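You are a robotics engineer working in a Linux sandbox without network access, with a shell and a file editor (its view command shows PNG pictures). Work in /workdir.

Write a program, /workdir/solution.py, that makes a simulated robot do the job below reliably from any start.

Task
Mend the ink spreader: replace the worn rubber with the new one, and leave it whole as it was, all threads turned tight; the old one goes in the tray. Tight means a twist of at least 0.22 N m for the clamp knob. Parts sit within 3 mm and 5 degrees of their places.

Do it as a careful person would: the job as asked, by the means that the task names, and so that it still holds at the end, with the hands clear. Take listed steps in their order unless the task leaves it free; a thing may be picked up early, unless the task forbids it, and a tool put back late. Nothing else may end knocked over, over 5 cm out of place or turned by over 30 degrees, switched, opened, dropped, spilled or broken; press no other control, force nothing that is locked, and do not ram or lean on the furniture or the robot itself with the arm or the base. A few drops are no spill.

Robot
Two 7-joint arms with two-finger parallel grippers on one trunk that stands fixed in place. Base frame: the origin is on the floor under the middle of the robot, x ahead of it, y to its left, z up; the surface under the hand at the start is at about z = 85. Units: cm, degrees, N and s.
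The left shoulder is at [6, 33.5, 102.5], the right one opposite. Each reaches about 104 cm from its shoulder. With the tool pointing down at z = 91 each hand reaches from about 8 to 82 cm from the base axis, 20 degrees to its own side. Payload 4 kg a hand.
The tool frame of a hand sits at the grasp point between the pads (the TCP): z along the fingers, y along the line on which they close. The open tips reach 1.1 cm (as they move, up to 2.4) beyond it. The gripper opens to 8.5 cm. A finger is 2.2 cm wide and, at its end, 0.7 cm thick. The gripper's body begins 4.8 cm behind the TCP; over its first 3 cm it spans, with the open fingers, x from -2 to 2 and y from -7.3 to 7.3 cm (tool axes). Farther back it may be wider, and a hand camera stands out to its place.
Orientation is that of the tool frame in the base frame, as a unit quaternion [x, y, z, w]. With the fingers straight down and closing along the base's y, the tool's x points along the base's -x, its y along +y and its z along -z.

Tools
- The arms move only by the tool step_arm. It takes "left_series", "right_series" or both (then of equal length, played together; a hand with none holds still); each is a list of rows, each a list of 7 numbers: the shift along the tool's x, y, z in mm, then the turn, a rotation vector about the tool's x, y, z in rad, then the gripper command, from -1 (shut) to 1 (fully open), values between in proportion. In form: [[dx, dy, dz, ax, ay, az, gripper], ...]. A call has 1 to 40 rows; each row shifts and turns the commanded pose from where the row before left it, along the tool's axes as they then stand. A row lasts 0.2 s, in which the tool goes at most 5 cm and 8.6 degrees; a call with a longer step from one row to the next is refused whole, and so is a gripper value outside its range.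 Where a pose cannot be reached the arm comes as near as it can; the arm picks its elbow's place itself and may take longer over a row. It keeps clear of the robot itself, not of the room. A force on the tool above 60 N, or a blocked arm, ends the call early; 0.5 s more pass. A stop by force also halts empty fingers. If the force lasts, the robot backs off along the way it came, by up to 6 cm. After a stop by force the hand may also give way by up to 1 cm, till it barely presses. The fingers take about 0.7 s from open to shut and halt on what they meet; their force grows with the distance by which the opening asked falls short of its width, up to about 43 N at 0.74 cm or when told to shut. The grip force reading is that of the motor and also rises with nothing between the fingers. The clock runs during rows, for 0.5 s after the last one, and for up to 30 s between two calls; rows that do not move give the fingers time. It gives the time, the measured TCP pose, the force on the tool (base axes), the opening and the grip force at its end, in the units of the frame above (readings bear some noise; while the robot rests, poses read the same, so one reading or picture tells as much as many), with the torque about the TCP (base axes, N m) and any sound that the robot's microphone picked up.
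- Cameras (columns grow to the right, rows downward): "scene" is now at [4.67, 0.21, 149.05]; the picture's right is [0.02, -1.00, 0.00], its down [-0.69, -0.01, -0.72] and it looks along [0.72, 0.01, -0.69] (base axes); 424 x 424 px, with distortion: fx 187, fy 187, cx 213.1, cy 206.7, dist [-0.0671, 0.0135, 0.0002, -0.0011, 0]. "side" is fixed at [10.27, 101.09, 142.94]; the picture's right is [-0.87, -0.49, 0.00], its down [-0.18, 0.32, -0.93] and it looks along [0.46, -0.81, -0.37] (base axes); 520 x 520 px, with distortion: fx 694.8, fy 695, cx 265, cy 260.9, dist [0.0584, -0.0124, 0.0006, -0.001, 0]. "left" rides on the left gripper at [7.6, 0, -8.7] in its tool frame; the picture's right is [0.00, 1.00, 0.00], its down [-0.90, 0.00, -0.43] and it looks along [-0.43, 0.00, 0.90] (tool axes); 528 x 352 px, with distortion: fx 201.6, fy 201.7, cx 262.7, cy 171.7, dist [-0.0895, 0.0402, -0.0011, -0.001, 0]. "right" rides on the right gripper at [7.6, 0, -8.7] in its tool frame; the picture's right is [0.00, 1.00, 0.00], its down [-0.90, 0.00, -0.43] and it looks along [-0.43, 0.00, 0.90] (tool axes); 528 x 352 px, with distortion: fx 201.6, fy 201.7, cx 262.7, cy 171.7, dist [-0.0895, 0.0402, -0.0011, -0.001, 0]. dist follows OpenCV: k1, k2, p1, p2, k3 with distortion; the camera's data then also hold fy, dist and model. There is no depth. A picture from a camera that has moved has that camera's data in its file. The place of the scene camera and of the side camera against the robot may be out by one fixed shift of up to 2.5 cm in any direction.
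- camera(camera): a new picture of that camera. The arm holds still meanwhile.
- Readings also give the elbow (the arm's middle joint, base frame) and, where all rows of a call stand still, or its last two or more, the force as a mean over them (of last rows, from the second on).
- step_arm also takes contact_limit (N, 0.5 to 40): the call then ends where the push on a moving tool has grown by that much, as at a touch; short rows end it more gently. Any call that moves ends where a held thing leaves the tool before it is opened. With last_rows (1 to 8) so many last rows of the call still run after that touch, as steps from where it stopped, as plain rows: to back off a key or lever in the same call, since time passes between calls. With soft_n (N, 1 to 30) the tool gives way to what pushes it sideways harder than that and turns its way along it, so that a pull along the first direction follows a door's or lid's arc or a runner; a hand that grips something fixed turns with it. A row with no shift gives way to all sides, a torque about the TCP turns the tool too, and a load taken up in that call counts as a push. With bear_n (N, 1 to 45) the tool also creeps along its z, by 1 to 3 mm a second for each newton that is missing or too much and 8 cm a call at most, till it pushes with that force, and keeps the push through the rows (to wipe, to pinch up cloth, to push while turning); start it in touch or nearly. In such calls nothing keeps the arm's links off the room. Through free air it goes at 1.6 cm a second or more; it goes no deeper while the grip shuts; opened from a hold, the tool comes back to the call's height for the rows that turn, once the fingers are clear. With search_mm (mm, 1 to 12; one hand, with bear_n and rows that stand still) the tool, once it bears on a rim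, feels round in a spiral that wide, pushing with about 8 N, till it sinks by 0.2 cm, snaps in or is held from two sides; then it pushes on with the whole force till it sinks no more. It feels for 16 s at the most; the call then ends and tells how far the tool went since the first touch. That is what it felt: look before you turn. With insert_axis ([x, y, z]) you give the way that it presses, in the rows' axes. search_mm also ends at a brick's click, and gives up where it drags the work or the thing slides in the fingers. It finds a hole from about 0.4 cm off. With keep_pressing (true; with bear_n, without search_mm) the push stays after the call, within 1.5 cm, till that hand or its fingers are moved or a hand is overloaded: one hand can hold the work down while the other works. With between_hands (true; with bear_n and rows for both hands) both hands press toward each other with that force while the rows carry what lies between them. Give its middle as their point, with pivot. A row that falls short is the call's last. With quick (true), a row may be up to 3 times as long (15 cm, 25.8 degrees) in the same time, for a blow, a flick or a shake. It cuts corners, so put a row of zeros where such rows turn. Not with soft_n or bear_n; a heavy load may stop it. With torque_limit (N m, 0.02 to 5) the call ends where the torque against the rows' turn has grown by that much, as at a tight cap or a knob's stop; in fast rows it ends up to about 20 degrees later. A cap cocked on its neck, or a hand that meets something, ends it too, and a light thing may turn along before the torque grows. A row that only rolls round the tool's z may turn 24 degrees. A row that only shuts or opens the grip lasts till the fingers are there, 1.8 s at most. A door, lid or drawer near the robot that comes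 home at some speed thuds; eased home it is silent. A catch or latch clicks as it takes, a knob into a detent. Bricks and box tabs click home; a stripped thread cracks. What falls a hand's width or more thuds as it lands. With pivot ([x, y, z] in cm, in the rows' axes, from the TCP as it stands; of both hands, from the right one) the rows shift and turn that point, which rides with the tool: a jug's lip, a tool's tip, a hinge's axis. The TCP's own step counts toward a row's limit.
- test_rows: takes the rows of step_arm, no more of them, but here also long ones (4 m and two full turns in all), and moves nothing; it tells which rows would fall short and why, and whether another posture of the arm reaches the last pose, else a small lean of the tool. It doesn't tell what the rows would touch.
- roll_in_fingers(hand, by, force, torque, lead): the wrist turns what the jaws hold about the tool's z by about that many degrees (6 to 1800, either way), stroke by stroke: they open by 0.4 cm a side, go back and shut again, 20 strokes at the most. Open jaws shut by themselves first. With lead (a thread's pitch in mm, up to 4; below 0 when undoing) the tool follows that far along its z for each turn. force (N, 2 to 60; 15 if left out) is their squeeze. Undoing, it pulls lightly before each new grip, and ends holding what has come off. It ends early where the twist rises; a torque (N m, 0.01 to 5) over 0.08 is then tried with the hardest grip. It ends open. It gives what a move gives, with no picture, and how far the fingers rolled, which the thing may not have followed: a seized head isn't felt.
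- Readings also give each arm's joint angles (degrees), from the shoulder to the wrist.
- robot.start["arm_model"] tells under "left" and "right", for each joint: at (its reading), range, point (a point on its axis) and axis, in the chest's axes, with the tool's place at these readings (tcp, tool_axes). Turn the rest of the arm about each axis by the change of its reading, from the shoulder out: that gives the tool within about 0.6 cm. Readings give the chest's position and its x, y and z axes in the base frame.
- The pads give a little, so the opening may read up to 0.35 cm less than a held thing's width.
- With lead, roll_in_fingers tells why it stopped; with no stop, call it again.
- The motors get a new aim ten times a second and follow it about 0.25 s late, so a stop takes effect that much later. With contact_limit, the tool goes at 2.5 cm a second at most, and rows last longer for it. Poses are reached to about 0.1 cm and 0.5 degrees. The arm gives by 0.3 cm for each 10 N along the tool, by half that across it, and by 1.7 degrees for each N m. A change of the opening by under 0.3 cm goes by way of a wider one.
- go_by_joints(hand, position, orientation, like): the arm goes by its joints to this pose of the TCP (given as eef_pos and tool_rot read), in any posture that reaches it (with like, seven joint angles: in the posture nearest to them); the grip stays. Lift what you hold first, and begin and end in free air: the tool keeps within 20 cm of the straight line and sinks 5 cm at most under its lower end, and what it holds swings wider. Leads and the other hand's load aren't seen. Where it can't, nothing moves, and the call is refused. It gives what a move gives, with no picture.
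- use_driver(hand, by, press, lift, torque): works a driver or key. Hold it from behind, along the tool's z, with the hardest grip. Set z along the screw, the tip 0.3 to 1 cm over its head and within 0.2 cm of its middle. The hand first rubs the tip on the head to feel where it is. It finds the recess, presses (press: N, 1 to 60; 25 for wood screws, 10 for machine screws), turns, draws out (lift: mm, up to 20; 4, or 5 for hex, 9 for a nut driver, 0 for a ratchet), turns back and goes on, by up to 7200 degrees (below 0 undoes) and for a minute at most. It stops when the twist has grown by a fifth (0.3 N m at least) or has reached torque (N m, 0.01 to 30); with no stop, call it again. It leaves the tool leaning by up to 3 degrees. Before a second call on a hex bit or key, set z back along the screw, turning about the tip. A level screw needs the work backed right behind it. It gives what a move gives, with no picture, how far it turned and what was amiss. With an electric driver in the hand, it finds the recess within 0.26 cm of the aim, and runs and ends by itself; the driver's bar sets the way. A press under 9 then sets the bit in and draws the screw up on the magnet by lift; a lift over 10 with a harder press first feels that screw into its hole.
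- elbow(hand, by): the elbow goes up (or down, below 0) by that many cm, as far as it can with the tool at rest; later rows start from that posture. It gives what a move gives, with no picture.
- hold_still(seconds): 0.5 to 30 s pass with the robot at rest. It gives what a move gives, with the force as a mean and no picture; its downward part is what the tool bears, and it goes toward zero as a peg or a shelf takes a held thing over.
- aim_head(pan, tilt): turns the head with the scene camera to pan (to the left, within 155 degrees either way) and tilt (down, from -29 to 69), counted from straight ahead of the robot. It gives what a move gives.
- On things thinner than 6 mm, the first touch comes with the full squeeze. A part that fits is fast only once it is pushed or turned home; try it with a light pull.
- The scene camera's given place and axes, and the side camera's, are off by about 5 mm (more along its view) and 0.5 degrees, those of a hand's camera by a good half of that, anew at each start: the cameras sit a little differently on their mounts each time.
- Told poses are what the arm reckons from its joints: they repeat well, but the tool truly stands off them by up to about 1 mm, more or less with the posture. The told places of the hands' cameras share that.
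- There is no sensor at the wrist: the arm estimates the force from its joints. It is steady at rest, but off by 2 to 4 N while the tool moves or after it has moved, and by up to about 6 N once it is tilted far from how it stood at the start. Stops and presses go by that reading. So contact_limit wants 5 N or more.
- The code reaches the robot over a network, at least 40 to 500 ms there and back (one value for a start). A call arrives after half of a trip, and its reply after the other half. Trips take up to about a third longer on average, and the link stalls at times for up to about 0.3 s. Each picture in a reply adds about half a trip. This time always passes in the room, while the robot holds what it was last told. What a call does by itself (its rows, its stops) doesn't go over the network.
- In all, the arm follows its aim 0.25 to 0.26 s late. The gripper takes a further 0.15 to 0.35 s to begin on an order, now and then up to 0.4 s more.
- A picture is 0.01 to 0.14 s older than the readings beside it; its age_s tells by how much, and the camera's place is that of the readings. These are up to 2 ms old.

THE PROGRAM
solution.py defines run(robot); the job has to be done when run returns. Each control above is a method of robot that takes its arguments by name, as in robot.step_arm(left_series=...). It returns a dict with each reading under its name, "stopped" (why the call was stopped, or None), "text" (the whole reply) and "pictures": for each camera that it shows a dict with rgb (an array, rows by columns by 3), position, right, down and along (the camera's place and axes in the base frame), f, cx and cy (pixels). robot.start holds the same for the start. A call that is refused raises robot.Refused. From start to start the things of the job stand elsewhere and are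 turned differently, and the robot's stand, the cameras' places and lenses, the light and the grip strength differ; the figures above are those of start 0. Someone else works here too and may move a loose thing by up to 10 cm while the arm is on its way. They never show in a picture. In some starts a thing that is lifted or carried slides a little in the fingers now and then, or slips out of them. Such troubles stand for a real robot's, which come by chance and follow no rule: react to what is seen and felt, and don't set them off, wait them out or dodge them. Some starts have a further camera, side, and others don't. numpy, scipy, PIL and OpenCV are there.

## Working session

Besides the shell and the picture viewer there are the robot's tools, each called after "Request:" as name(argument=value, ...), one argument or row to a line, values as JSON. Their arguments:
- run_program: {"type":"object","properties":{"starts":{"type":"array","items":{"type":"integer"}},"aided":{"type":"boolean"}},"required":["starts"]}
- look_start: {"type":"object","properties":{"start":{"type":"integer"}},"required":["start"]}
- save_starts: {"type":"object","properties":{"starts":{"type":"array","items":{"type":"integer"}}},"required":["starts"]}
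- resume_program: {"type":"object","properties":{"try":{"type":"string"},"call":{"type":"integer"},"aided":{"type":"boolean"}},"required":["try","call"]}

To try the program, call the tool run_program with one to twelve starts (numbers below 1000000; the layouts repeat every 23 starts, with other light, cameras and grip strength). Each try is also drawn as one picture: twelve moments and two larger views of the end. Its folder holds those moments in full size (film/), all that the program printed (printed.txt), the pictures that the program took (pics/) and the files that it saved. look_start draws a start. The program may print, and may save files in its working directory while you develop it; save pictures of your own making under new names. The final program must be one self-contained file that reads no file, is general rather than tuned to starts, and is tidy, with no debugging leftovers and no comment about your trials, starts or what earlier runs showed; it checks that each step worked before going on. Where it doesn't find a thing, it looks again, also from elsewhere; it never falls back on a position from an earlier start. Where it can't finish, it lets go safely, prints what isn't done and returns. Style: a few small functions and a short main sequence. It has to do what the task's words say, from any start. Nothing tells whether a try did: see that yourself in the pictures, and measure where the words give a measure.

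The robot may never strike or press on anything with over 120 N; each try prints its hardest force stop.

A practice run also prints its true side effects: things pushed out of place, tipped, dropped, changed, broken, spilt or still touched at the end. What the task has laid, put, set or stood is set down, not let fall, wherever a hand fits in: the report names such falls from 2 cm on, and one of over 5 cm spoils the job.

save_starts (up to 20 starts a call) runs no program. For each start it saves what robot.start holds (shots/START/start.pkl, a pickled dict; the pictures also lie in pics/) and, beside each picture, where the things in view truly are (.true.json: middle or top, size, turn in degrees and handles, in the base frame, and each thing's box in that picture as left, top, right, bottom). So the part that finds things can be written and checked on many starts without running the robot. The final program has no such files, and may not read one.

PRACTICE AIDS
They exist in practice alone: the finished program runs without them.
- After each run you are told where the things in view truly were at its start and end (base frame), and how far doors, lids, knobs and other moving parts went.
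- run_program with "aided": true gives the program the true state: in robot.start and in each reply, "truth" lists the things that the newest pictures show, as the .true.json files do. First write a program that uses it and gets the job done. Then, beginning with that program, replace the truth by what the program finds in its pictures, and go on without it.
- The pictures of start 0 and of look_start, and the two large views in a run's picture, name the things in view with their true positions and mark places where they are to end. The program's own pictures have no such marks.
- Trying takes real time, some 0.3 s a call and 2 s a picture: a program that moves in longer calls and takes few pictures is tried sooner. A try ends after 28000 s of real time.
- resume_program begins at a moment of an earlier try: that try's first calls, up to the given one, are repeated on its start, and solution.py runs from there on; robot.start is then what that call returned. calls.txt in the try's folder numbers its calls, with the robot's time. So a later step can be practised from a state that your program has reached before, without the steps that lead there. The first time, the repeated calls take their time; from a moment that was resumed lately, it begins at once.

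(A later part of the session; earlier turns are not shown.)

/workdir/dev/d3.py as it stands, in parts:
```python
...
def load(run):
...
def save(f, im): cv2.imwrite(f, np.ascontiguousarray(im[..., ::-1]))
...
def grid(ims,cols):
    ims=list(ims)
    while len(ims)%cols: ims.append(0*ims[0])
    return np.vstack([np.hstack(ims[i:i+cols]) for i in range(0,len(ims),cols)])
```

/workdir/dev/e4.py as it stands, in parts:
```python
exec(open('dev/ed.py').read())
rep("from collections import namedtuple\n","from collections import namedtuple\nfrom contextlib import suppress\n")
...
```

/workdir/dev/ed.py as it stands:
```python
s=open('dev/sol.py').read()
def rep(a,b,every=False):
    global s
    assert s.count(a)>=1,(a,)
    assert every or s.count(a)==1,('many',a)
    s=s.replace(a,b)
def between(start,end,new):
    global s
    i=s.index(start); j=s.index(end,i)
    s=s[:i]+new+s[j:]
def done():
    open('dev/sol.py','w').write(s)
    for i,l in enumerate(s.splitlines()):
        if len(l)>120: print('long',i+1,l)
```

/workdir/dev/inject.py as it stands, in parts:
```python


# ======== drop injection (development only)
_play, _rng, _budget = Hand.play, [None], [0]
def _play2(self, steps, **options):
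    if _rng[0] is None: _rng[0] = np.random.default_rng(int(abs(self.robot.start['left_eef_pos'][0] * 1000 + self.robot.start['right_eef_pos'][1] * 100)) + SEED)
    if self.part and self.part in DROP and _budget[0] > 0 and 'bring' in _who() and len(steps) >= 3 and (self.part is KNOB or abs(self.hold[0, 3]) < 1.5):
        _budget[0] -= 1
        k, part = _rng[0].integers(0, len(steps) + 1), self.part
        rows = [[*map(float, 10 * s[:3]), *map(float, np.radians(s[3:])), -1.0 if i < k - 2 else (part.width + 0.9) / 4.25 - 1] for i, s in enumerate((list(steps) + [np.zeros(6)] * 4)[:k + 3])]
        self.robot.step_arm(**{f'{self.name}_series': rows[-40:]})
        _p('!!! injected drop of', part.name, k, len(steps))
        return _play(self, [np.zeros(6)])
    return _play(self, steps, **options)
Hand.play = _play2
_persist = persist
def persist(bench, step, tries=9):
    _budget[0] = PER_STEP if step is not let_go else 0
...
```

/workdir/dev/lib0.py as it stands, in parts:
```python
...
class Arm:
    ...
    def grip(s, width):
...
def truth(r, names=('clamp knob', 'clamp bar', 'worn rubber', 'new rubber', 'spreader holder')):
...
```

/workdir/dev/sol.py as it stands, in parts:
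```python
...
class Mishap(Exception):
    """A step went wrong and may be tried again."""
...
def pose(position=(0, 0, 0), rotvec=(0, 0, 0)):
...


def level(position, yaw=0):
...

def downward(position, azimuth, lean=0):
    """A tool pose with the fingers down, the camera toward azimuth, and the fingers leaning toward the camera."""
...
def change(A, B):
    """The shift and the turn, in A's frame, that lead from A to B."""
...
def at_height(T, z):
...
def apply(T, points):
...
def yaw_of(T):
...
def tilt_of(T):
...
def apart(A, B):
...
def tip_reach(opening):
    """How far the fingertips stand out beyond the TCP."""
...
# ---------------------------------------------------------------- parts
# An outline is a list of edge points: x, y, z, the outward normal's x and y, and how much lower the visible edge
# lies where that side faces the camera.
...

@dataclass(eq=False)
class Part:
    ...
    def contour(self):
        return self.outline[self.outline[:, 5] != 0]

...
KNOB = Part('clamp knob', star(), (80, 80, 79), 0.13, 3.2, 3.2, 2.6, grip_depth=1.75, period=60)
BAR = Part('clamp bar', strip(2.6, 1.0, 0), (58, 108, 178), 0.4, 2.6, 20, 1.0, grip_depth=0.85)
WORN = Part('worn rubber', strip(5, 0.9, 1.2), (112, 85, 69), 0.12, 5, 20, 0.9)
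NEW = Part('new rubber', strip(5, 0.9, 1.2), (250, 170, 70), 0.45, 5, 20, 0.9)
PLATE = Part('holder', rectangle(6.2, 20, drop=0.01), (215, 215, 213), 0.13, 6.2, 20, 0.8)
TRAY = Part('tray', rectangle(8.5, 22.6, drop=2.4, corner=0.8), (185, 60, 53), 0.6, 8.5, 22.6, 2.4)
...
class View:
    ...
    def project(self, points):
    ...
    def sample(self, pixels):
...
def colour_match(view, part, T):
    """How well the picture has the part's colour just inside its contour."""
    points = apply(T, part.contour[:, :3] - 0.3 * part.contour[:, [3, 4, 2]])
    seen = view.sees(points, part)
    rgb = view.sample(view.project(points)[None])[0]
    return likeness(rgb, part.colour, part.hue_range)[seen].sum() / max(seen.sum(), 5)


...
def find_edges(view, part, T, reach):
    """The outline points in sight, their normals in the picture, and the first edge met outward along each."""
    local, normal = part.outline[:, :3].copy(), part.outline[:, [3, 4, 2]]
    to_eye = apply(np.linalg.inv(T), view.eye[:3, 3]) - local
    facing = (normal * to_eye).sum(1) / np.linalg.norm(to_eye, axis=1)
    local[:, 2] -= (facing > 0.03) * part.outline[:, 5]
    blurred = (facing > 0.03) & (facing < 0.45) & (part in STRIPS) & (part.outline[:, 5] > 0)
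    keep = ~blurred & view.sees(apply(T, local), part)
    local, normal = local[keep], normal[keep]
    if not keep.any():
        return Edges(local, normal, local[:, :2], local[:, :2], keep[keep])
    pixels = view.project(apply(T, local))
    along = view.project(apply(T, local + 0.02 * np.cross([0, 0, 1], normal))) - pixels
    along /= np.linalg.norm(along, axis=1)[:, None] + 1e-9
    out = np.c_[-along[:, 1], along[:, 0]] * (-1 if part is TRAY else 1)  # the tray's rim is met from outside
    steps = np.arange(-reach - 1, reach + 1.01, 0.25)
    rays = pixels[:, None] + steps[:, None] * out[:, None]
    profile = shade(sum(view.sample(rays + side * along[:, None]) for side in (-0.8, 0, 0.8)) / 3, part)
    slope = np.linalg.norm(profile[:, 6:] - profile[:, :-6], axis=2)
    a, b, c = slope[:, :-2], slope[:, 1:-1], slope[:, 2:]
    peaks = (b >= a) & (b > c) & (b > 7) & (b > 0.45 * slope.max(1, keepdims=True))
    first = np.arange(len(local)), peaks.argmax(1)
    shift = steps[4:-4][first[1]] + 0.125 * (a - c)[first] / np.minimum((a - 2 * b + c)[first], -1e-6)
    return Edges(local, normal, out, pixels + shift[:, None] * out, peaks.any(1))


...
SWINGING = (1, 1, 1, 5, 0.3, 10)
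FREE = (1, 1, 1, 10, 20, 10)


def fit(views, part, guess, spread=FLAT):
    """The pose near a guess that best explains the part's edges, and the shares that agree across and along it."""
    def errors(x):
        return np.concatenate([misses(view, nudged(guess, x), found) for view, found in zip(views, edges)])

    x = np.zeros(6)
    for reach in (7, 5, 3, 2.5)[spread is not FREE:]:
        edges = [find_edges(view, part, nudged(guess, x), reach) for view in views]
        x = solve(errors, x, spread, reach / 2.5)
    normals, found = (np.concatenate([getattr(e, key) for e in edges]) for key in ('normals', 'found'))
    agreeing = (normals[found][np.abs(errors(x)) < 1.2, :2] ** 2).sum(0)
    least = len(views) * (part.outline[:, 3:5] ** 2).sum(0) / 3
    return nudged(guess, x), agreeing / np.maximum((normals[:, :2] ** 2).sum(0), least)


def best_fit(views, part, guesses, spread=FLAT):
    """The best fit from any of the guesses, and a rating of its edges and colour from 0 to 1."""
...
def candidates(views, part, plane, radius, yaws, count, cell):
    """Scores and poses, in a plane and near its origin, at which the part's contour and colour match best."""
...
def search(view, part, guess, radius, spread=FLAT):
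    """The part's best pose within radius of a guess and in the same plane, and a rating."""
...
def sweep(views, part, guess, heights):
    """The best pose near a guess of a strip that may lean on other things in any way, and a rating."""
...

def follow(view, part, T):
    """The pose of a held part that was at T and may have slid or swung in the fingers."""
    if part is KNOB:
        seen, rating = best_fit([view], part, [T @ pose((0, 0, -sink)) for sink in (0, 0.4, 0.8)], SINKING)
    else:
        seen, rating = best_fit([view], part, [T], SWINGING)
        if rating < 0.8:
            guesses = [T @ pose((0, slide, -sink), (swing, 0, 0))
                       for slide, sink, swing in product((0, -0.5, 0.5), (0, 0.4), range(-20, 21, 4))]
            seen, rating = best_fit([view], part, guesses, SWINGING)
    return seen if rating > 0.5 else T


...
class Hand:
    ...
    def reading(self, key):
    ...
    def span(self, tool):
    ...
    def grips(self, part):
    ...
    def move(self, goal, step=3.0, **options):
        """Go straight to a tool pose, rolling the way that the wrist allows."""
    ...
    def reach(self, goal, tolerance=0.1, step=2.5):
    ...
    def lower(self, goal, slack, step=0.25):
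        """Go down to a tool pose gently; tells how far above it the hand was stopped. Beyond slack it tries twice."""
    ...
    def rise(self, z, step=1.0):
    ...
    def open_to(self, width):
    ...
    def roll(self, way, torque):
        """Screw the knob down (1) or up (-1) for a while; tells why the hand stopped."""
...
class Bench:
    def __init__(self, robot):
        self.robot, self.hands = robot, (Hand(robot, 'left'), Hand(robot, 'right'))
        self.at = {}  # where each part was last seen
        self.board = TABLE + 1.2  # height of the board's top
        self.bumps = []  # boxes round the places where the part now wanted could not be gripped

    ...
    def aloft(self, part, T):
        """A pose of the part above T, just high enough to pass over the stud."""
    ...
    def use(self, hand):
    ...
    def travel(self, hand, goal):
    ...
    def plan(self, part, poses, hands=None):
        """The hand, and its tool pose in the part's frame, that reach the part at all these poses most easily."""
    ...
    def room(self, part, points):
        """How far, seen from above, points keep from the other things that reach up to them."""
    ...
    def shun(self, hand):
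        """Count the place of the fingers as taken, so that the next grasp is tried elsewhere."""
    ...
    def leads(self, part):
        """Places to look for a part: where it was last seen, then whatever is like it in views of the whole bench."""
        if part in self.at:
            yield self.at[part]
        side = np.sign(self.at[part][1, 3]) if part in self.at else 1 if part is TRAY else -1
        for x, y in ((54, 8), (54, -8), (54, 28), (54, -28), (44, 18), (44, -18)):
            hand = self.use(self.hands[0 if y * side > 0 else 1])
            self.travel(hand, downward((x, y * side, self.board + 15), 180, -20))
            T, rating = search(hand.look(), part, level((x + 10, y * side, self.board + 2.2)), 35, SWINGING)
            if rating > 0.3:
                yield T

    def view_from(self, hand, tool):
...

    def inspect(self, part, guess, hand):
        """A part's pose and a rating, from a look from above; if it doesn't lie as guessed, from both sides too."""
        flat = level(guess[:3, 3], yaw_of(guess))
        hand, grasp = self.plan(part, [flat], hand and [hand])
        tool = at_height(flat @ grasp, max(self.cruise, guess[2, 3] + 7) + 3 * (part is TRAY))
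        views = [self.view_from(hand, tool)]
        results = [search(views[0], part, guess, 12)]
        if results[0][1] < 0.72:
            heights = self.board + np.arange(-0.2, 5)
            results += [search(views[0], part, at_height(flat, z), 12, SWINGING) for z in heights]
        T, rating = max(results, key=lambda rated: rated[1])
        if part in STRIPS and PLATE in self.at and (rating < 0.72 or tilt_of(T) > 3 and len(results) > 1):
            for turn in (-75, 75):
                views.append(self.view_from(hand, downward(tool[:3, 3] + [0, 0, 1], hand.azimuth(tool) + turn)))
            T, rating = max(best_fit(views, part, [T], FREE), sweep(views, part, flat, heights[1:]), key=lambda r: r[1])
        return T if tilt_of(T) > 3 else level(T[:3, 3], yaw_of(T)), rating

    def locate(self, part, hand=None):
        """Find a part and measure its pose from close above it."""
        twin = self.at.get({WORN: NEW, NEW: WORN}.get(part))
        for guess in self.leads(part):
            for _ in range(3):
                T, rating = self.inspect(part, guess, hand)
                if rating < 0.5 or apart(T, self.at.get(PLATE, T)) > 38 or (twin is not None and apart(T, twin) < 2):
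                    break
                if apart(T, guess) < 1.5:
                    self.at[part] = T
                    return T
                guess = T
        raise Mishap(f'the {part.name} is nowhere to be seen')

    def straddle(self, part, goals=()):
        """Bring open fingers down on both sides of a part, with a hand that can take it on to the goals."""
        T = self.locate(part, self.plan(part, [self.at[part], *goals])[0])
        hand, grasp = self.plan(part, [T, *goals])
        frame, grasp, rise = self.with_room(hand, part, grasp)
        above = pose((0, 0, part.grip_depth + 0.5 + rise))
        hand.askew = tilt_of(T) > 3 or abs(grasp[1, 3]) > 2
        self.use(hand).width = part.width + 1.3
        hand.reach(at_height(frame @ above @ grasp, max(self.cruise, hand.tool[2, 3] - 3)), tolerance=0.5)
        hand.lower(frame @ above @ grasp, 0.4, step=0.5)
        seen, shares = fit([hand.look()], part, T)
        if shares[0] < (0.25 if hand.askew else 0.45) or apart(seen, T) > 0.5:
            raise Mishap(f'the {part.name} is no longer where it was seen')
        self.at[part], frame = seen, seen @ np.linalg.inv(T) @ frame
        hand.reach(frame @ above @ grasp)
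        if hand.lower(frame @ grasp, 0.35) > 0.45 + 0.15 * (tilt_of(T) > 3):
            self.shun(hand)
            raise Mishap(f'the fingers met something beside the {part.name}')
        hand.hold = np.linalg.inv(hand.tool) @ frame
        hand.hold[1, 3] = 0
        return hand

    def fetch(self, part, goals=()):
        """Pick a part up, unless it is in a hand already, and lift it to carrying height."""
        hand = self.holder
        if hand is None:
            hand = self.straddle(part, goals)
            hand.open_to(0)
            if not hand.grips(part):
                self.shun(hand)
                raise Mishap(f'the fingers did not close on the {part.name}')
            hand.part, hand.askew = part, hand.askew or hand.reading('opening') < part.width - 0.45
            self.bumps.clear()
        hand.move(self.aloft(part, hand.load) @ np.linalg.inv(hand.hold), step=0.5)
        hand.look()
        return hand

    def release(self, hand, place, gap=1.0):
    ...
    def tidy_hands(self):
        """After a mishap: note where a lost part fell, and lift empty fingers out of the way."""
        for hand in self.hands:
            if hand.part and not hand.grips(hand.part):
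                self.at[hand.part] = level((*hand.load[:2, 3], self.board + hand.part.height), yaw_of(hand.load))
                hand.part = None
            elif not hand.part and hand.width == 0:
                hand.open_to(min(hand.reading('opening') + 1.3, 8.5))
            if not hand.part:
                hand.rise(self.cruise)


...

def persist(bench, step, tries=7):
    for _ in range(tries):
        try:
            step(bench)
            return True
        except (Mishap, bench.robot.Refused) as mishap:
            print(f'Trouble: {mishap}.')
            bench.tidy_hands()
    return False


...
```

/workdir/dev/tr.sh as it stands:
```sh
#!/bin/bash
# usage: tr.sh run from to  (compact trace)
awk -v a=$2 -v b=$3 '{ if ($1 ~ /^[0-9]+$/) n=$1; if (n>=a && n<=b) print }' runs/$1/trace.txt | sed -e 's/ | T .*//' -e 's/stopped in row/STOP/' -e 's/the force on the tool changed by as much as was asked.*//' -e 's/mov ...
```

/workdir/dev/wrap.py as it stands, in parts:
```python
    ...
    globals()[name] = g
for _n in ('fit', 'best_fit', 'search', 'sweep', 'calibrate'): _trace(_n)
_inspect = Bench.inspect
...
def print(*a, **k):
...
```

Request:
run_program(
  starts=[0,2,3],
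  aided=true,
)

```text
start 0: the program ran to its end; ended at 613 s after 281 calls; force stops 0; side effects: none; picture: runs/021_start0/film.png
truly, at the start (base frame, cm): new rubber middle [72.0, -23.0, 87.4], turned -90.0 degrees; clamp bar middle [62.0, 1.0, 88.4], turned -90.0 degrees; clamp knob middle [62.0, 1.0, 90.2], turned -90.0 degrees; worn rubber middle [60.8, 1.0, 87.4], turned -90.0 degrees; tray top [73.5, 25.0, 86.6], turned -90.0 degrees; spreader holder middle [64.7, 1.0, 87.9], turned -90.0 degrees; tray middle [73.5, 25.0, 87.4], turned -90.0 degrees; spreader parts board middle [65.0, 1.0, 86.0], turned -90.0 degrees
truly, at the end (base frame, cm): new rubber middle [72.0, -23.0, 87.4], turned -90.0 degrees; clamp bar middle [62.0, 1.1, 88.4], turned -90.0 degrees; clamp knob middle [53.6, 7.4, 87.8], turned 41.0 degrees; worn rubber middle [60.8, 1.1, 87.4], turned -90.0 degrees; tray top [73.5, 25.0, 86.6], turned -90.0 degrees; small squeegee middle [53.7, 57.0, 88.4], turned -90.0 degrees; front panel of the first station middle [42.7, -68.2, 85.0], its own corners [[38.8, -52.4, 85.0], [38.4, -82.5, 85.0], [49.0, -84.9, 85.0], [50.2, -53.0, 85.0]], 100% lying open; middle panel of the first station middle [59.0, -69.7, 85.0], its own corners [[55.0, -54.1, 85.0], [54.7, -84.0, 85.0], [65.1, -86.0, 85.0], [66.4, -55.0, 85.0]], 100% lying open; sample screen middle [72.5, 57.0, 86.3], turned -90.0 degrees; tray middle [73.5, 25.0, 87.4], turned -90.0 degrees; first near wing screw middle [18.8, -69.6, 87.5], turned to 0.0 degrees (shut 0.0, open 180.0); first near register stop middle [19.3, -69.6, 84.3], slid to 0.0 (shut -4.0, open 4.0); back panel of the first station middle [74.6, -70.1, 85.0], its own corners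 [[70.6, -54.8, 85.0], [70.3, -84.4, 85.0], [80.8, -86.1, 85.0], [81.7, -55.7, 85.0]], 100% lying open
truly, parts that move: first near register stop slides from -40 (shut) to 40 (open) mm: 0 at the start, 0 to 0 on the way, 0 at the end; first near wing screw turns from 0 (shut) to 180 (open) degrees: 0 at the start, 0 to 0 on the way, 0 at the end
Trouble: the clamp knob slipped out of the fingers.
Trouble: the clamp knob slipped out of the fingers.
Trouble: the clamp knob slipped out of the fingers.
Trouble: the clamp knob slipped out of the fingers.
Trouble: the clamp knob slipped out of the fingers.
Trouble: the fingers met something beside the clamp knob.
Trouble: the fingers met something beside the clamp knob.
Trouble: the fingers met something beside the clamp knob.
Trouble: the fingers met something beside the clamp knob.
Trouble: the fingers met something beside the clamp knob.
Trouble: the fingers met something beside the clamp knob.
Trouble: the fingers met something beside the clamp knob.
Not done: start.

start 2: the program ran to its end; ended at 625 s after 255 calls; force stops 0; side effects: none; picture: runs/021_start2/film.png
truly, at the start (base frame, cm): new rubber middle [72.0, -18.0, 87.4], turned -90.0 degrees; clamp bar middle [62.0, 6.0, 88.4], turned -90.0 degrees; clamp knob middle [62.0, 6.0, 90.2], turned -90.0 degrees; worn rubber middle [60.8, 6.0, 87.4], turned -90.0 degrees; tray top [73.5, 30.0, 86.6], turned -90.0 degrees; spreader holder middle [64.7, 6.0, 87.9], turned -90.0 degrees; spreader parts board middle [65.0, 6.0, 86.0], turned -90.0 degrees; tray middle [73.5, 30.0, 87.4], turned -90.0 degrees
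truly, at the end (base frame, cm): new rubber middle [72.0, -18.0, 87.4], turned -90.0 degrees; clamp bar middle [61.9, 6.0, 88.4], turned -90.0 degrees; clamp knob middle [53.6, 17.6, 87.8], turned 163.0 degrees; worn rubber middle [60.7, 6.0, 87.4], turned -90.0 degrees; tray top [73.5, 30.0, 86.6], turned -90.0 degrees; small squeegee middle [53.7, 62.0, 88.4], turned -90.0 degrees; front panel of the first station middle [42.7, -63.2, 85.0], its own corners [[38.8, -47.5, 85.0], [38.4, -77.5, 85.0], [49.0, -79.9, 85.0], [50.2, -48.1, 85.0]], 100% lying open; middle panel of the first station middle [58.9, -64.7, 85.0], its own corners [[55.0, -49.2, 85.0], [54.7, -79.0, 85.0], [65.1, -81.0, 85.0], [66.4, -50.0, 85.0]], 100% lying open; tray middle [73.5, 30.0, 87.4], turned -90.0 degrees; sample screen middle [72.5, 62.0, 86.3], turned -90.0 degrees; first near wing screw middle [18.8, -64.6, 87.5], turned to 0.0 degrees (shut 0.0, open 180.0); first near register stop middle [19.2, -64.6, 84.3], slid to 0.0 (shut -4.0, open 4.0); back panel of the first station middle [74.6, -65.2, 85.0], its own corners [[70.6, -49.8, 85.0], [70.3, -79.4, 85.0], [80.8, -81.1, 85.0], [81.7, -50.7, 85.0]], 100% lying open
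truly, parts that move: first near wing screw turns from 0 (shut) to 180 (open) degrees: 0 at the start, 0 to 0 on the way, 0 at the end; first near register stop slides from -40 (shut) to 40 (open) mm: 0 at the start, 0 to 0 on the way, 0 at the end
Trouble: the clamp knob slipped out of the fingers.
Trouble: the clamp knob slipped out of the fingers.
Trouble: the fingers met something beside the clamp knob.
Trouble: the clamp knob is nowhere to be seen.
Trouble: the fingers met something beside the clamp knob.
Trouble: the fingers met something beside the clamp knob.
Trouble: the clamp knob is no longer where it was seen.
Trouble: the fingers met something beside the clamp knob.
Trouble: the fingers met something beside the clamp knob.
Not done: take the clamp knob off; start.

start 3: the program ran to its end; ended at 682 s after 298 calls; force stops 0; side effects: none; picture: runs/021_start3/film.png
truly, at the start (base frame, cm): new rubber middle [72.0, -28.0, 87.4], turned -90.0 degrees; clamp bar middle [62.0, -4.0, 88.4], turned -90.0 degrees; clamp knob middle [62.0, -4.0, 90.2], turned -90.0 degrees; worn rubber middle [60.8, -4.0, 87.4], turned -90.0 degrees; tray top [73.5, 20.0, 86.6], turned -90.0 degrees
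truly, at the end (base frame, cm): new rubber middle [72.0, -28.0, 87.4], turned -90.0 degrees; clamp bar middle [62.0, -4.0, 88.4], turned -90.0 degrees; clamp knob middle [62.1, -4.2, 90.9], turned -10.0 degrees; worn rubber middle [60.8, -4.0, 87.4], turned -90.0 degrees; tray top [73.5, 20.0, 86.6], turned -90.0 degrees; small squeegee middle [53.7, 52.0, 88.4], turned -90.0 degrees; sample screen middle [72.5, 52.0, 86.3], turned -90.0 degrees; front panel of the first station middle [42.7, -73.2, 85.0], its own corners [[38.8, -57.5, 85.0], [38.4, -87.5, 85.0], [49.0, -89.9, 85.0], [50.2, -58.1, 85.0]], 100% lying open; middle panel of the first station middle [58.9, -74.7, 85.0], its own corners [[55.0, -59.2, 85.0], [54.7, -89.0, 85.0], [65.1, -91.0, 85.0], [66.4, -60.0, 85.0]], 100% lying open; tray middle [73.5, 20.0, 87.4], turned -90.0 degrees
truly, parts that move: first near register stop slides from -40 (shut) to 40 (open) mm: 0 at the start, 0 to 0 on the way, 0 at the end
Trouble: the clamp knob slipped out of the fingers.
Trouble: the clamp knob slipped out of the fingers.
Trouble: the clamp knob slipped out of the fingers.
Trouble: the clamp knob slipped out of the fingers.
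Trouble: the clamp knob slipped out of the fingers.
Trouble: the clamp knob slipped out of the fingers.
Trouble: the clamp knob did not catch its thread.
Trouble: the clamp knob did not catch its thread.
Trouble: the clamp knob did not catch its thread.
Trouble: the clamp knob did not catch its thread.
The spreader is mended.
```

```bash
cd /workdir; for r in 0 2 3; do echo "--- $r"; awk '/^!!! (inj|Trou)/{if(/inj|slipped/)print; f=1} f&&/PIC/&&/knob \[/{match($0,/knob \[[^a-z]*/); print "   ",$1,substr($0,RSTART,RLENGTH); f=0} /=> clamp knob/{if(g!=$0)print; g=$0}' runs/021_start$r/trace.txt | awk '!/=>/{k=0} /=>/{if(k++>0)next} {print}' | head -34; done; dev/tr.sh 021_start3 150 298 175 | grep -E "catches|start_knob|fit|!!!" | sed -e 's/J \[[^]]*\]//' | head -40
```

```text
--- 0
      => clamp knob [62.03 0.91 91.57 | -0.2 t0 r-0] 0.78
!!! injected drop of clamp knob 9 29
!!! Trouble: the clamp knob slipped out of the fingers.
    57 knob [59.5, 6.0, 89.2] -15.0/0 
      => clamp knob [59.47 6.79 88.67 | 105.6 t0 r0] 0.74
!!! injected drop of clamp knob 10 11
!!! Trouble: the clamp knob slipped out of the fingers.
    75 knob [54.4, 15.4, 87.5] 51.0/0 
      => clamp knob [54.52 15.39 88.87 | 171.2 t0 r0] 0.79
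!!! injected drop of clamp knob 0 3
!!! Trouble: the clamp knob slipped out of the fingers.
    92 knob [53.8, 16.7, 87.5] 59.0/0 
      => clamp knob [53.90 16.66 88.87 | 178.7 t0 r0] 0.85
!!! injected drop of clamp knob 19 20
!!! Trouble: the clamp knob slipped out of the fingers.
    125 knob [62.2, 2.4, 90.2] 203.0/0 
      => clamp knob [62.34 2.46 91.34 | -37.0 t0 r-0] 0.87
!!! injected drop of clamp knob 14 18
    140 knob [63.0, 3.0, 90.5] 3.0/72 
!!! injected drop of clamp knob 10 20
!!! Trouble: the clamp knob slipped out of the fingers.
    152 knob [53.6, 7.4, 87.8] 131.0/90 
      => clamp knob [53.26 7.64 86.47 | 16.4 t0 r0] 0.56
    179 knob [53.6, 7.4, 87.8] 131.0/90 
      => clamp knob [84.59 12.46 87.23 | -27.7 t0 r-0] 0.57
    196 knob [53.6, 7.4, 87.8] 131.0/90 
      => clamp knob [85.02 12.68 86.43 | -15.6 t0 r-0] 0.56
    213 knob [53.6, 7.4, 87.8] 131.0/90 
      => clamp knob [84.42 12.42 87.40 | -26.7 t3 r-0] 0.54
    230 knob [53.6, 7.4, 87.8] 131.0/90 
      => clamp knob [84.35 12.44 87.40 | -29.3 t3 r-0] 0.55
    247 knob [53.6, 7.4, 87.8] 131.0/90 
      => clamp knob [85.19 12.64 86.22 | -21.2 t5 r-0] 0.57
    264 knob [53.6, 7.4, 87.8] 131.0/90 
--- 2
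      => clamp knob [61.95 5.93 91.46 | -0.0 t0 r-0] 0.75
!!! injected drop of clamp knob 25 31
!!! Trouble: the clamp knob slipped out of the fingers.
    57 knob [55.3, 19.1, 87.5] 231.0/0 
      => clamp knob [55.28 19.08 88.76 | -8.7 t0 r-0] 0.92
!!! injected drop of clamp knob 1 4
!!! Trouble: the clamp knob slipped out of the fingers.
    74 knob [53.6, 17.6, 87.8] 253.0/90 
      => clamp knob [53.55 18.36 84.09 | 13.4 t4 r0] 0.67
    113 knob [53.6, 17.6, 87.8] 253.0/90 
      => clamp knob [84.22 22.52 88.53 | -53.0 t0 r-0] 0.59
    161 knob [53.6, 17.6, 87.8] 253.0/90 
      => clamp knob [83.16 24.36 85.24 | -61.5 t0 r-0] 0.65
    196 knob [53.6, 17.6, 87.8] 253.0/90 
      => clamp knob [81.45 -8.20 90.37 | -36.0 t0 r-0] 0.58
    211 knob [53.6, 17.6, 87.8] 253.0/90 
      => clamp knob [80.08 -7.97 91.59 | -35.3 t4 r-0] 0.61
    221 knob [53.6, 17.6, 87.8] 253.0/90 
      => clamp knob [80.26 -8.79 91.00 | -60.7 t0 r-0] 0.60
    240 knob [53.6, 17.6, 87.8] 253.0/90 
      => clamp knob [80.26 -8.17 91.27 | -96.4 t0 r-0] 0.57
--- 3
      => clamp knob [62.08 -4.06 91.46 | -0.3 t0 r-0] 0.81
!!! injected drop of clamp knob 8 32
!!! Trouble: the clamp knob slipped out of the fingers.
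    59 knob [54.3, -8.3, 87.5] 209.0/180 
      => clamp knob [54.31 -8.30 87.57 | -151.5 t0 r-0] 0.99
!!! injected drop of clamp knob 6 10
!!! Trouble: the clamp knob slipped out of the fingers.
    77 knob [54.0, -14.2, 87.5] 194.0/180 
      => clamp knob [54.06 -14.20 87.78 | -166.3 t0 r-0] 0.97
!!! injected drop of clamp knob 3 6
!!! Trouble: the clamp knob slipped out of the fingers.
    95 knob [53.8, -16.2, 87.5] 190.0/180 
      => clamp knob [53.84 -16.12 87.73 | -170.3 t0 r-0] 0.99
!!! injected drop of clamp knob 3 15
!!! Trouble: the clamp knob slipped out of the fingers.
    130 knob [55.0, -18.7, 87.5] 187.0/180 
      => clamp knob [55.10 -18.61 87.80 | -173.1 t0 r-0] 0.86
!!! injected drop of clamp knob 3 13
!!! Trouble: the clamp knob slipped out of the fingers.
    145 knob [56.5, -15.9, 87.5] 190.0/180 
      => clamp knob [56.55 -15.84 87.87 | -170.2 t0 r-0] 0.89
!!! injected drop of clamp knob 10 11
!!! Trouble: the clamp knob slipped out of the fingers.
    160 knob [61.6, -5.9, 90.2] 252.0/180 
      => clamp knob [61.55 -5.89 90.44 | -109.1 t0 r-0] 0.69
    192 knob [53.6, -21.2, 87.5] 240.0/180 
      => clamp knob [53.66 -21.32 87.48 | -120.1 t0 r-0] 0.93
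    217 knob [53.6, -21.0, 87.5] 240.0/180 
      => clamp knob [53.65 -21.08 87.56 | -119.9 t0 r-0] 0.92
    246 knob [53.4, -21.0, 87.5] 240.0/180 
      => clamp knob [53.49 -20.98 87.58 | -119.5 t0 r-0] 0.97
    275 knob [53.5, -20.9, 87.5] 240.0/180 
      => clamp knob [53.54 -20.94 87.54 | -119.5 t0 r-0] 0.97
150 PIC straddle<fetch<start_knob 
      fit clamp knob [56.64 -15.95 87.87 | -171.0 t0 r0] [0.63 0.59]
151 t459 r [56.64, -15.95, 90.79] az 39 op 4.52 F [0, 1, 0]  reach<straddle<fetch<start_knob   
152 t462 r [56.65, -15.9, 88.45] az 39 op 4.52 F [0, 0, 0]  lower<straddle<fetch<start_knob   
153 t464 r [56.66, -15.92, 88.56] az 39 op 3.20 F [0, 1, 2]  open_to<fetch<start_knob   
154 t466 r [56.62, -15.96, 93.66] az 39 op 3.20 F [1, 0, -3]  fetch<start_knob   
      best_fit clamp knob [56.59 -15.99 93.14 | -173.8 t0 r-0] 0.12
155 PIC fetch<start_knob load [56.59 -15.99 93.08 | -171.0 t0 r-0] hold [-0.04, 0.0, -0.58, -0.15, 0.01, 149.77]
156 t470 r [61.96, -3.99, 93.68] az 110 op 4.09 F [0, 0, 0]  reach<bring<start_knob   
!!! injected drop of clamp knob 10 11
157 t471 r [61.96, -3.96, 93.88] az 110 op 0.00 F [0, 0, 3]  reach<bring<start_knob   
!!! Trouble: the clamp knob slipped out of the fingers.
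159 t474 r [61.97, -3.95, 95.68] az 110 op 8.51 F [0, 0, -1]  reach<travel<view_from<inspect<locate<straddle<fetch<start_knob   
160 PIC view_from<inspect<locate<straddle<fetch<start_knob 
161 t475 r [61.56, -5.88, 97.51] az 101 op 8.51 F [0, 0, 0]  reach<travel<view_from<inspect<locate<straddle<fetch<start_knob   
162 PIC view_from<inspect<locate<straddle<fetch<start_knob 
163 t477 r [61.52, -5.93, 95.4] az 102 op 4.52 F [1, 1, 1]  reach<straddle<fetch<start_knob   
164 t478 r [61.63, -5.92, 93.31] az 102 op 4.52 F [0, 2, 1]  lower<straddle<fetch<start_knob   
165 PIC straddle<fetch<start_knob 
      fit clamp knob [61.62 -5.88 90.44 | -106.9 t0 r0] [0.55 0.59]
166 t479 r [61.62, -5.79, 93.28] az 103 op 4.52 F [0, 1, -1]  reach<straddle<fetch<start_knob   
167 t482 r [61.59, -5.95, 91.04] az 103 op 4.52 F [1, 0, 1]  lower<straddle<fetch<start_knob   
168 t484 r [61.64, -5.86, 91.23] az 103 op 3.20 F [-1, 0, 3]  open_to<fetch<start_knob   
169 t486 r [61.66, -5.94, 93.63] az 103 op 3.20 F [0, 1, -2]  fetch<start_knob   
      best_fit clamp knob [61.65 -5.88 93.03 | -108.2 t0 r0] 0.48
170 PIC fetch<start_knob load [61.65 -5.88 93.03 | -107.0 t0 r0] hold [0.06, 0.0, -0.6, 0.12, -0.09, 149.91]
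171 t487 r [61.92, -4.11, 93.66] az 110 op 3.20 F [1, 0, 0]  reach<bring<start_knob   
172 t488 r [62.05, -4.01, 93.82] az 110 op 3.20 F [0, 0, -1]  reach<bring<start_knob   
173 t488 r [62.03, -4.14, 93.77] az 110 op 3.20 F [1, 0, -1]  reach<bring<start_knob   
      best_fit clamp knob [62.01 -4.08 93.16 | -100.2 t0 r-0] 0.43
174 PIC bring<start_knob load [62.01 -4.08 93.17 | -99.7 t0 r-0] hold [0.06, -0.0, -0.6, 0.12, -0.09, 149.91]
      fit clamp bar [62.01 -4.07 88.86 | -0.2 t0 r0] [0.99 0.92]
175 t489 r [62.04, -4.14, 93.75] az 110 op 3.20 F [1, 0, 0]  reach<start_knob   
176 t492 r [61.97, -4.07, 91.93] az 110 op 3.20 F [0, -1, 3]  lower<start_knob   
177 t493 r [62.01, -4.07, 91.93] az 110 op 3.20 F [-2, 0, 7]  lower<start_knob   
178 t495 r [62.01, -4.14, 93.29] az 110 op 3.20 F [1, 1, -2]  fetch<lay_aside<start_knob   
      best_fit clamp knob [61.99 -4.09 92.72 | -100.8 t0 r0] 0.5
179 PIC fetch<lay_aside<start_knob load [61.99 -4.09 92.72 | -100.8 t0 r0] hold [0.06, -0.0, -0.57, 0.12, -0.09, 149.37]
180 t498 r [53.59, -21.11, 93.88] az 90 op 3.20 F [0, 2, -1]  reach<bring<lay_aside<start_knob   
181 t499 r [53.5, -21.1, 93.61] az 90 op 3.20 F [0, 1, 0]  reach<bring<lay_aside<start_knob   
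```

```bash
cd /workdir; cat > dev/t.py <<'E'
from d3 import *
ims=[]
for run,ns in (('021_start0',(57,75,125,140,152,154)),('021_start2',(57,74,76)),('021_start3',(59,160,192,155,170,61))):
    D=load(run)
    for n in ns:
        if n not in D: n=min(k for k in D if k>n)
        v=D[n]; t=v.truth['clamp knob']; p=v.project(np.array(t['centre'],float)).astype(int)
        im=cv2.copyMakeBorder(np.uint8(np.clip(v.rgb,0,255)),60,60,60,60,0)[p[1]+10:p[1]+110,p[0]+10:p[0]+110]
        im=cv2.resize(im,None,fx=2.6,fy=2.6,interpolation=cv2.INTER_CUBIC); cv2.putText(im,f"{run[-1]}:{n} t{t['tilt']}",(3,15),0,.5,(255,255,0),1); ims.append(im)
save('pics/t.png',grid(ims,5))
E
python dev/t.py
```

```text
(no output)
```

View /workdir/pics/t.png

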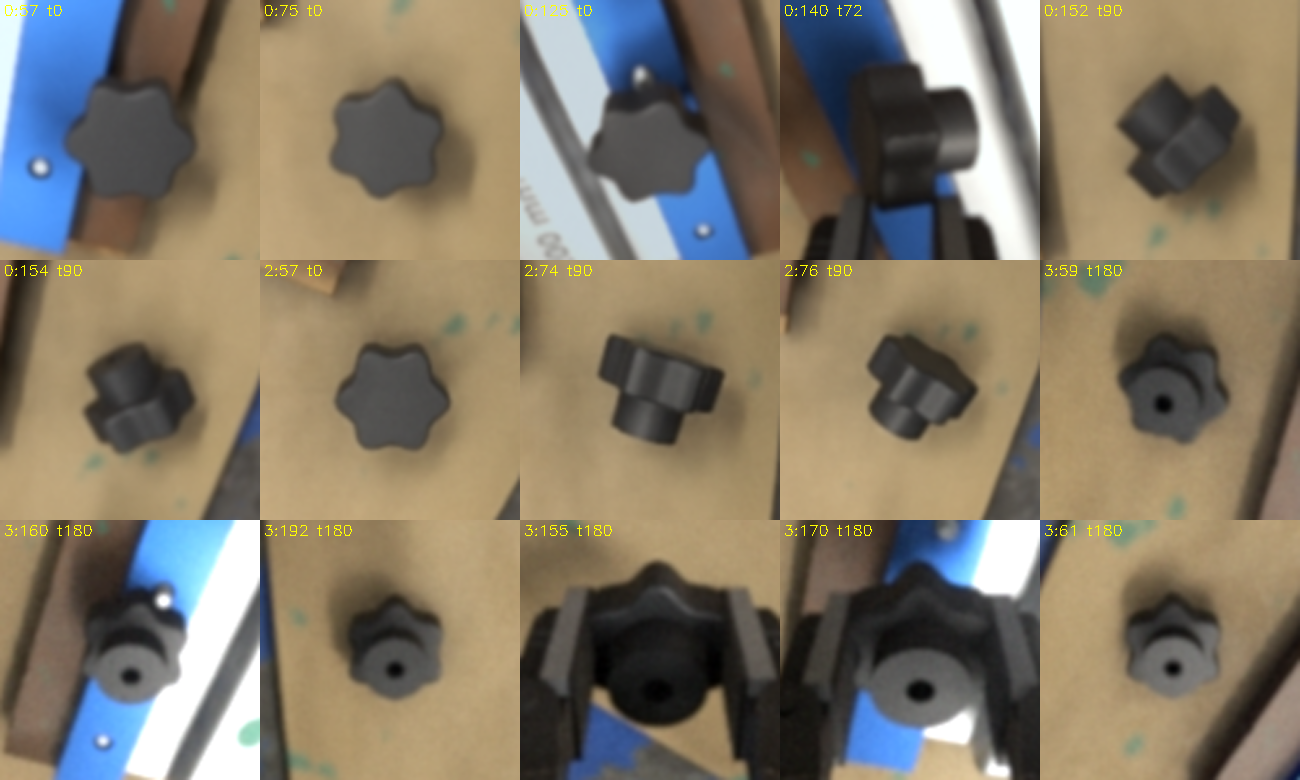

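```bash
cd /workdir; cat > dev/e5.py <<'E'
exec(open('dev/ed.py').read())
between("# An outline is a list","@dataclass","""# An outline is a list of edge points: the place, the outward normal, and how much lower the visible edge lies where
# that side faces the camera.

def line(a, b, normal, drop, gap):
    count = int(np.linalg.norm(np.subtract(b, a)) / gap)
    return [[*p, 0, *normal, 0, drop] for p in np.linspace(a, b, count + 2)[1:-1]]


def rectangle(width, length, drop, corner=0.0):
    x, y = width / 2, length / 2
    sides = [line((s * x, corner - y), (s * x, y - corner), (s, 0), drop, 0.4) for s in (-1, 1)]
    ends = [line((corner - x, s * y), (x - corner, s * y), (0, s), drop, 0.25) for s in (-1, 1)]
    return np.vstack(sides + ends)


def strip(width, height, holes_x):
    ring = [(np.cos(a), np.sin(a)) for a in np.radians(np.arange(0, 360, 30))]
    holes = [[holes_x + 0.35 * c, y + 0.35 * s, 0, -c, -s, 0, 0] for y in (-7, 0, 7) for c, s in ring]
    return np.vstack([rectangle(width, 20, height), holes])


def star():
    a = np.radians(np.arange(0, 360, 5))
    points = (1.68 + 0.17 * np.cos(6 * a))[:, None] * np.c_[np.sin(a), np.cos(a)]
    dx, dy = (np.roll(points, -1, 0) - np.roll(points, 1, 0)).T
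    return np.c_[points, 0 * a, np.c_[-dy, dx] / np.hypot(dx, dy)[:, None], 0 * a, 0 * a + 1.3]


def lying_star():
    \"\"\"The knob on its side, with the frame in the middle of its head and y away from its boss.\"\"\"
    head = star()[4:33:2, 1::-1]
    boss = [(x, np.sqrt(1 - x * x)) for x in np.linspace(-0.8, 0.8, 7)]
    faces = [[x, y, z, 0, np.sign(y), 0, 2 * z]
             for y, arc in ((0.65, head), (-0.65, head[np.abs(head[:, 0]) > 1.15]), (-1.95, boss)) for x, z in arc]
    sides = [line((s * x, y), (s * x, y + 1.3), (s, 0), 0.01, 0.25)
             for s in (-1, 1) for x, y in ((1.85, -0.65), (1, -1.95))]
    return np.vstack([faces, *sides])


""")
rep("self.outline[self.outline[:, 5] != 0]","self.outline[self.outline[:, 6] != 0]")
rep("""BAR = Part('clamp bar'""","""LYING_KNOB = Part('clamp knob', lying_star(), KNOB.colour, KNOB.hue_range, 3.7, 3.9, 1.6, period=360)
BAR = Part('clamp bar'""")
rep("0.3 * part.contour[:, [3, 4, 2]]","0.3 * part.contour[:, 3:6]")
rep("part.outline[:, [3, 4, 2]]","part.outline[:, 3:6]")
rep("(facing > 0.03) * part.outline[:, 5]","(facing > 0.03) * part.outline[:, 6]")
rep("(part.outline[:, 5] > 0)","(part.outline[:, 6] > 0)")
rep("""def follow(view""","""def sweep_knob(views, guess, heights):
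    \"\"\"The pose near a guess of a knob that may stand, lie on its side or be upside down, and a rating.\"\"\"
    def attempt(part):
        found = [scored for z in heights for scored in
                 candidates(views, part, at_height(guess, z), 12, np.arange(0, part.period, 12), 2, 0.2)]
        return best_fit(views, part, [T for _, T in sorted(found, key=lambda scored: -scored[0])[:10]], TUMBLING)

    def shows_hole(view):
        points = apply(standing, np.array([[x, y, 1.3] for x, y in product(np.linspace(-0.5, 0.5, 9), repeat=2)]))
        brightness = view.sample(view.project(points)[None]).sum(-1)
        return brightness.min() < 0.55 * np.median(brightness)

    (standing, rating), (lying, rating_lying) = attempt(KNOB), attempt(LYING_KNOB)
    if rating_lying > rating:
        return lying @ pose((0, 0.65, 0), (-90, 0, 0)), rating_lying
    return standing @ pose((0, 0, -1.3), (0, 180, 0)) if sum(map(shows_hole, views)) > 1 else standing, rating


def follow(view""")
rep("""FREE = (1, 1, 1, 10, 20, 10)
""","""FREE = (1, 1, 1, 10, 20, 10)
TUMBLING = (1, 1, 1, 8, 1, 10)
""")
rep("for reach in (7, 5, 3, 2.5)[spread is not FREE:]:","for reach in (7, 5, 3, 2.5)[len(views) == 1:]:")
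rep("""        self.bumps = []  #""","""        self.fallen = set()  # the parts that may lie in any way
        self.bumps = []  #""")
between("    def inspect(self","    def locate(self",'''    def inspect(self, part, guess, hand):
        """A part's pose and a rating, from a look from above; if it may lie crooked, from both sides too."""
        flat = level(guess[:3, 3], yaw_of(guess))
        hand, grasp = self.plan(part, [flat], hand and [hand])
        tool = at_height(flat @ grasp, max(self.cruise, guess[2, 3] + 7) + 3 * (part is TRAY))
        views, heights = [self.view_from(hand, tool)], self.board + np.arange(-0.2, 5)
        T, rating = search(views[0], part, guess, 12)
        crooked = part in self.fallen
        if rating < 0.7:
            others = [search(views[0], part, at_height(flat, z), 12, SWINGING) for z in heights]
            T, rating = max((T, rating), *others, key=lambda rated: rated[1])
            crooked |= PLATE in self.at and part is not TRAY and (part is KNOB or rating < 0.7 or tilt_of(T) > 3)
        if crooked:
            for turn in (-75, 75):
                views.append(self.view_from(hand, downward(tool[:3, 3] + [0, 0, 1], hand.azimuth(tool) + turn)))
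            if part is KNOB:
                T, rating = sweep_knob(views, flat, self.board + np.arange(0.1, 6.5, 0.5))
            else:
                T, rating = max(best_fit(views, part, [T], FREE), sweep(views, part, flat, heights[1:]),
                                key=lambda rated: rated[1])
        return T if tilt_of(T) > (15 if part is KNOB else 3) else level(T[:3, 3], yaw_of(T)), rating

    def plausible(self, part, T):
        """Whether a find is on or by the board, and is not the other rubber."""
        twin = self.at.get({WORN: NEW, NEW: WORN}.get(part))
        x, y = change(self.at.get(PLATE, T), T)[:2]
        return -25 < x < 17 and abs(y) < 38 and (twin is None or apart(T, twin) > 2)

''')
rep("""        twin = self.at.get({WORN: NEW, NEW: WORN}.get(part))
        for guess in self.leads(part):""","""        for guess in self.leads(part):""")
rep("""                if rating < 0.5 or apart(T, self.at.get(PLATE, T)) > 38 or (twin is not None and apart(T, twin) < 2):
""","""                if rating < 0.5 or not self.plausible(part, T):
""")
rep("""            if rating > 0.3:
                yield T""","""            if rating > 0.3 and self.plausible(part, T):
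                yield T""")
rep("""    def straddle(self, part, goals=()):
        \"\"\"Bring open fingers down on both sides of a part, with a hand that can take it on to the goals.\"\"\"
        T = self.locate(part, self.plan(part, [self.at[part], *goals])[0])
""","""    def tip_up(self, T):
        \"\"\"Grip the toppled knob by the rim of its head, take it where there is room and tip it a quarter turn.\"\"\"
        def merit(option):
            hand, tool = option
            return (min(self.room(KNOB, apply(tool, KNOB.fingers)), 0.3) - max(hand.span(tool) - hand.REACH, 0)
                    - max(abs(hand.azimuth(tool) - hand.middle) - 160, 0) - 0.2 * tool[2, 0] - 0.001 * hand.span(tool))

        inverted = tilt_of(T) > 150
        azimuths = yaw_of(T) + np.arange(90, 450, 60) if inverted else [np.degrees(np.arctan2(T[1, 2], T[0, 2]))]
        tips = apply(T, np.array([0, 0, -0.65])) - [0, 0, 0.25 if inverted else 0.8]
        back = pose((0, 0, -tip_reach(KNOB.width)))
        hand, tool = max(((hand, downward(tips, azimuth, lean) @ back)
                          for hand, azimuth, lean in product(self.hands, azimuths, (-12, 0, 12))), key=merit)
        self.travel(self.use(hand), at_height(tool, self.cruise))
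        hand.width = KNOB.width + 2
        hand.reach(pose((0, 0, 3)) @ tool)
        hand.lower(tool, 0.3)
        self.grip(hand, KNOB)
        hand.hold = np.linalg.inv(hand.tool) @ T
        hand.rise(self.cruise)
        spot = apply(self.at[PLATE], np.array([-9, 17 * hand.side, 5]))
        for lean in (0, 68):
            hand.reach(downward(spot, hand.home, lean) @ back, tolerance=0.5, step=1.3)
        hand.lower(at_height(hand.tool, self.board + 1), 2.2)
        self.release(hand, level((*spot[:2], self.board + KNOB.height)), gap=1.6)

    def straddle(self, part, goals=()):
        \"\"\"Bring open fingers down on both sides of a part, with a hand that can take it on to the goals.\"\"\"
        T = self.locate(part, self.plan(part, [self.at[part], *goals])[0])
        if part is KNOB and tilt_of(T) > 15:
            self.tip_up(T)
            raise Mishap('the clamp knob had toppled over')
""")
rep("""    def fetch(self, part, goals=()):""","""    def grip(self, hand, part):
        hand.open_to(0)
        if not hand.grips(part):
            self.shun(hand)
            raise Mishap(f'the fingers did not close on the {part.name}')
        hand.part = part
        self.bumps.clear()

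    def fetch(self, part, goals=()):""")
between("""            hand.open_to(0)
            if not hand.grips(part):
                self.shun(hand)
                raise Mishap(f'the fingers did not close on the {part.name}')
            hand.part, hand.askew""","        hand.move(self.aloft(part, hand.load)","""            self.grip(hand, part)
            hand.askew |= hand.reading('opening') < part.width - 0.45
            if not hand.askew:
                self.fallen.discard(part)
""")
rep("""                hand.part = None
            elif""","""                self.fallen.add(hand.part)
                hand.part = None
            elif""")
rep("def persist(bench, step, tries=7):","def persist(bench, step, tries=10):")
done()
E
python dev/e5.py; sed -i 's/tries=9/tries=14/' dev/inject.py; sed -i "s/for _n in ('fit', 'best_fit', 'search', 'sweep', 'calibrate')/for _n in ('fit', 'best_fit', 'search', 'sweep', 'calibrate')/" dev/wrap.py
cat > dev/t.py <<'E'
from d3 import *
for run,nss in (('021_start0',((152,154),(57,59),(125,127),(75,77))),('021_start2',((74,76),(57,59))),('021_start3',((59,61),(160,162),(192,194)))):
    D=load(run)
    for ns in nss:
        V=[D[min(k for k in D if k>=n)] for n in ns]; t=V[0].truth['clamp knob']; t0=time.time()
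        T,r=sweep_knob(V,level(V[0].tool[:3,3]),86.2+np.arange(0.1,6.5,.5))
        print(run,ns,t['centre'],t['tilt'],'->',apply(T,np.array([0,0,-1.3])),round(tilt_of(T)),round(r,2),[round(search(V[0],p,level((*V[0].tool[:2,3],z)),12)[1],2) for p,z in ((KNOB,88.8),(LYING_KNOB,87.8))],round(time.time()-t0))
E
python dev/t.py
```

```text
021_start0 (152, 154) [53.6, 7.4, 87.8] 90 -> [53.73  7.25 88.08] 87 0.9 [np.float64(0.39), np.float64(0.87)] 1
021_start0 (57, 59) [59.5, 6.0, 89.2] 0 -> [59.58  6.06 88.86] 2 0.79 [np.float64(0.71), np.float64(0.35)] 1
021_start0 (125, 127) [62.2, 2.4, 90.2] 0 -> [62.33  2.44 90.03] 3 0.88 [np.float64(0.64), np.float64(0.42)] 1
021_start0 (75, 77) [54.4, 15.4, 87.5] 0 -> [54.47 15.46 87.5 ] 5 0.89 [np.float64(0.79), np.float64(0.41)] 1
021_start2 (74, 76) [53.6, 17.6, 87.8] 90 -> [53.54 17.59 87.93] 91 0.88 [np.float64(0.41), np.float64(0.86)] 1
021_start2 (57, 59) [55.3, 19.1, 87.5] 0 -> [55.27 19.08 87.47] 2 0.92 [np.float64(0.92), np.float64(0.48)] 1
021_start3 (59, 61) [54.3, -8.3, 87.5] 180 -> [54.29 -8.3  87.56] 177 0.93 [np.float64(0.47), np.float64(0.42)] 1
021_start3 (160, 162) [61.6, -5.9, 90.2] 180 -> [61.54 -5.74 90.49] 171 0.85 [np.float64(0.47), np.float64(0.54)] 1
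021_start3 (192, 194) [53.6, -21.2, 87.5] 180 -> [ 53.65 -21.26  87.58] 177 0.87 [np.float64(0.46), np.float64(0.44)] 1
```

```bash
cd /workdir; cat dev/sol.py dev/wrap.py dev/inject.py > solution.py; cat >> solution.py <<'E'
SEED, DROP, PER_STEP = 1, (KNOB,), 3
STEPS = (STEPS[0], STEPS[1], ('start', start_knob))
E
python -c "import solution"; rm -f trace.txt
```

```text
(no output)
```

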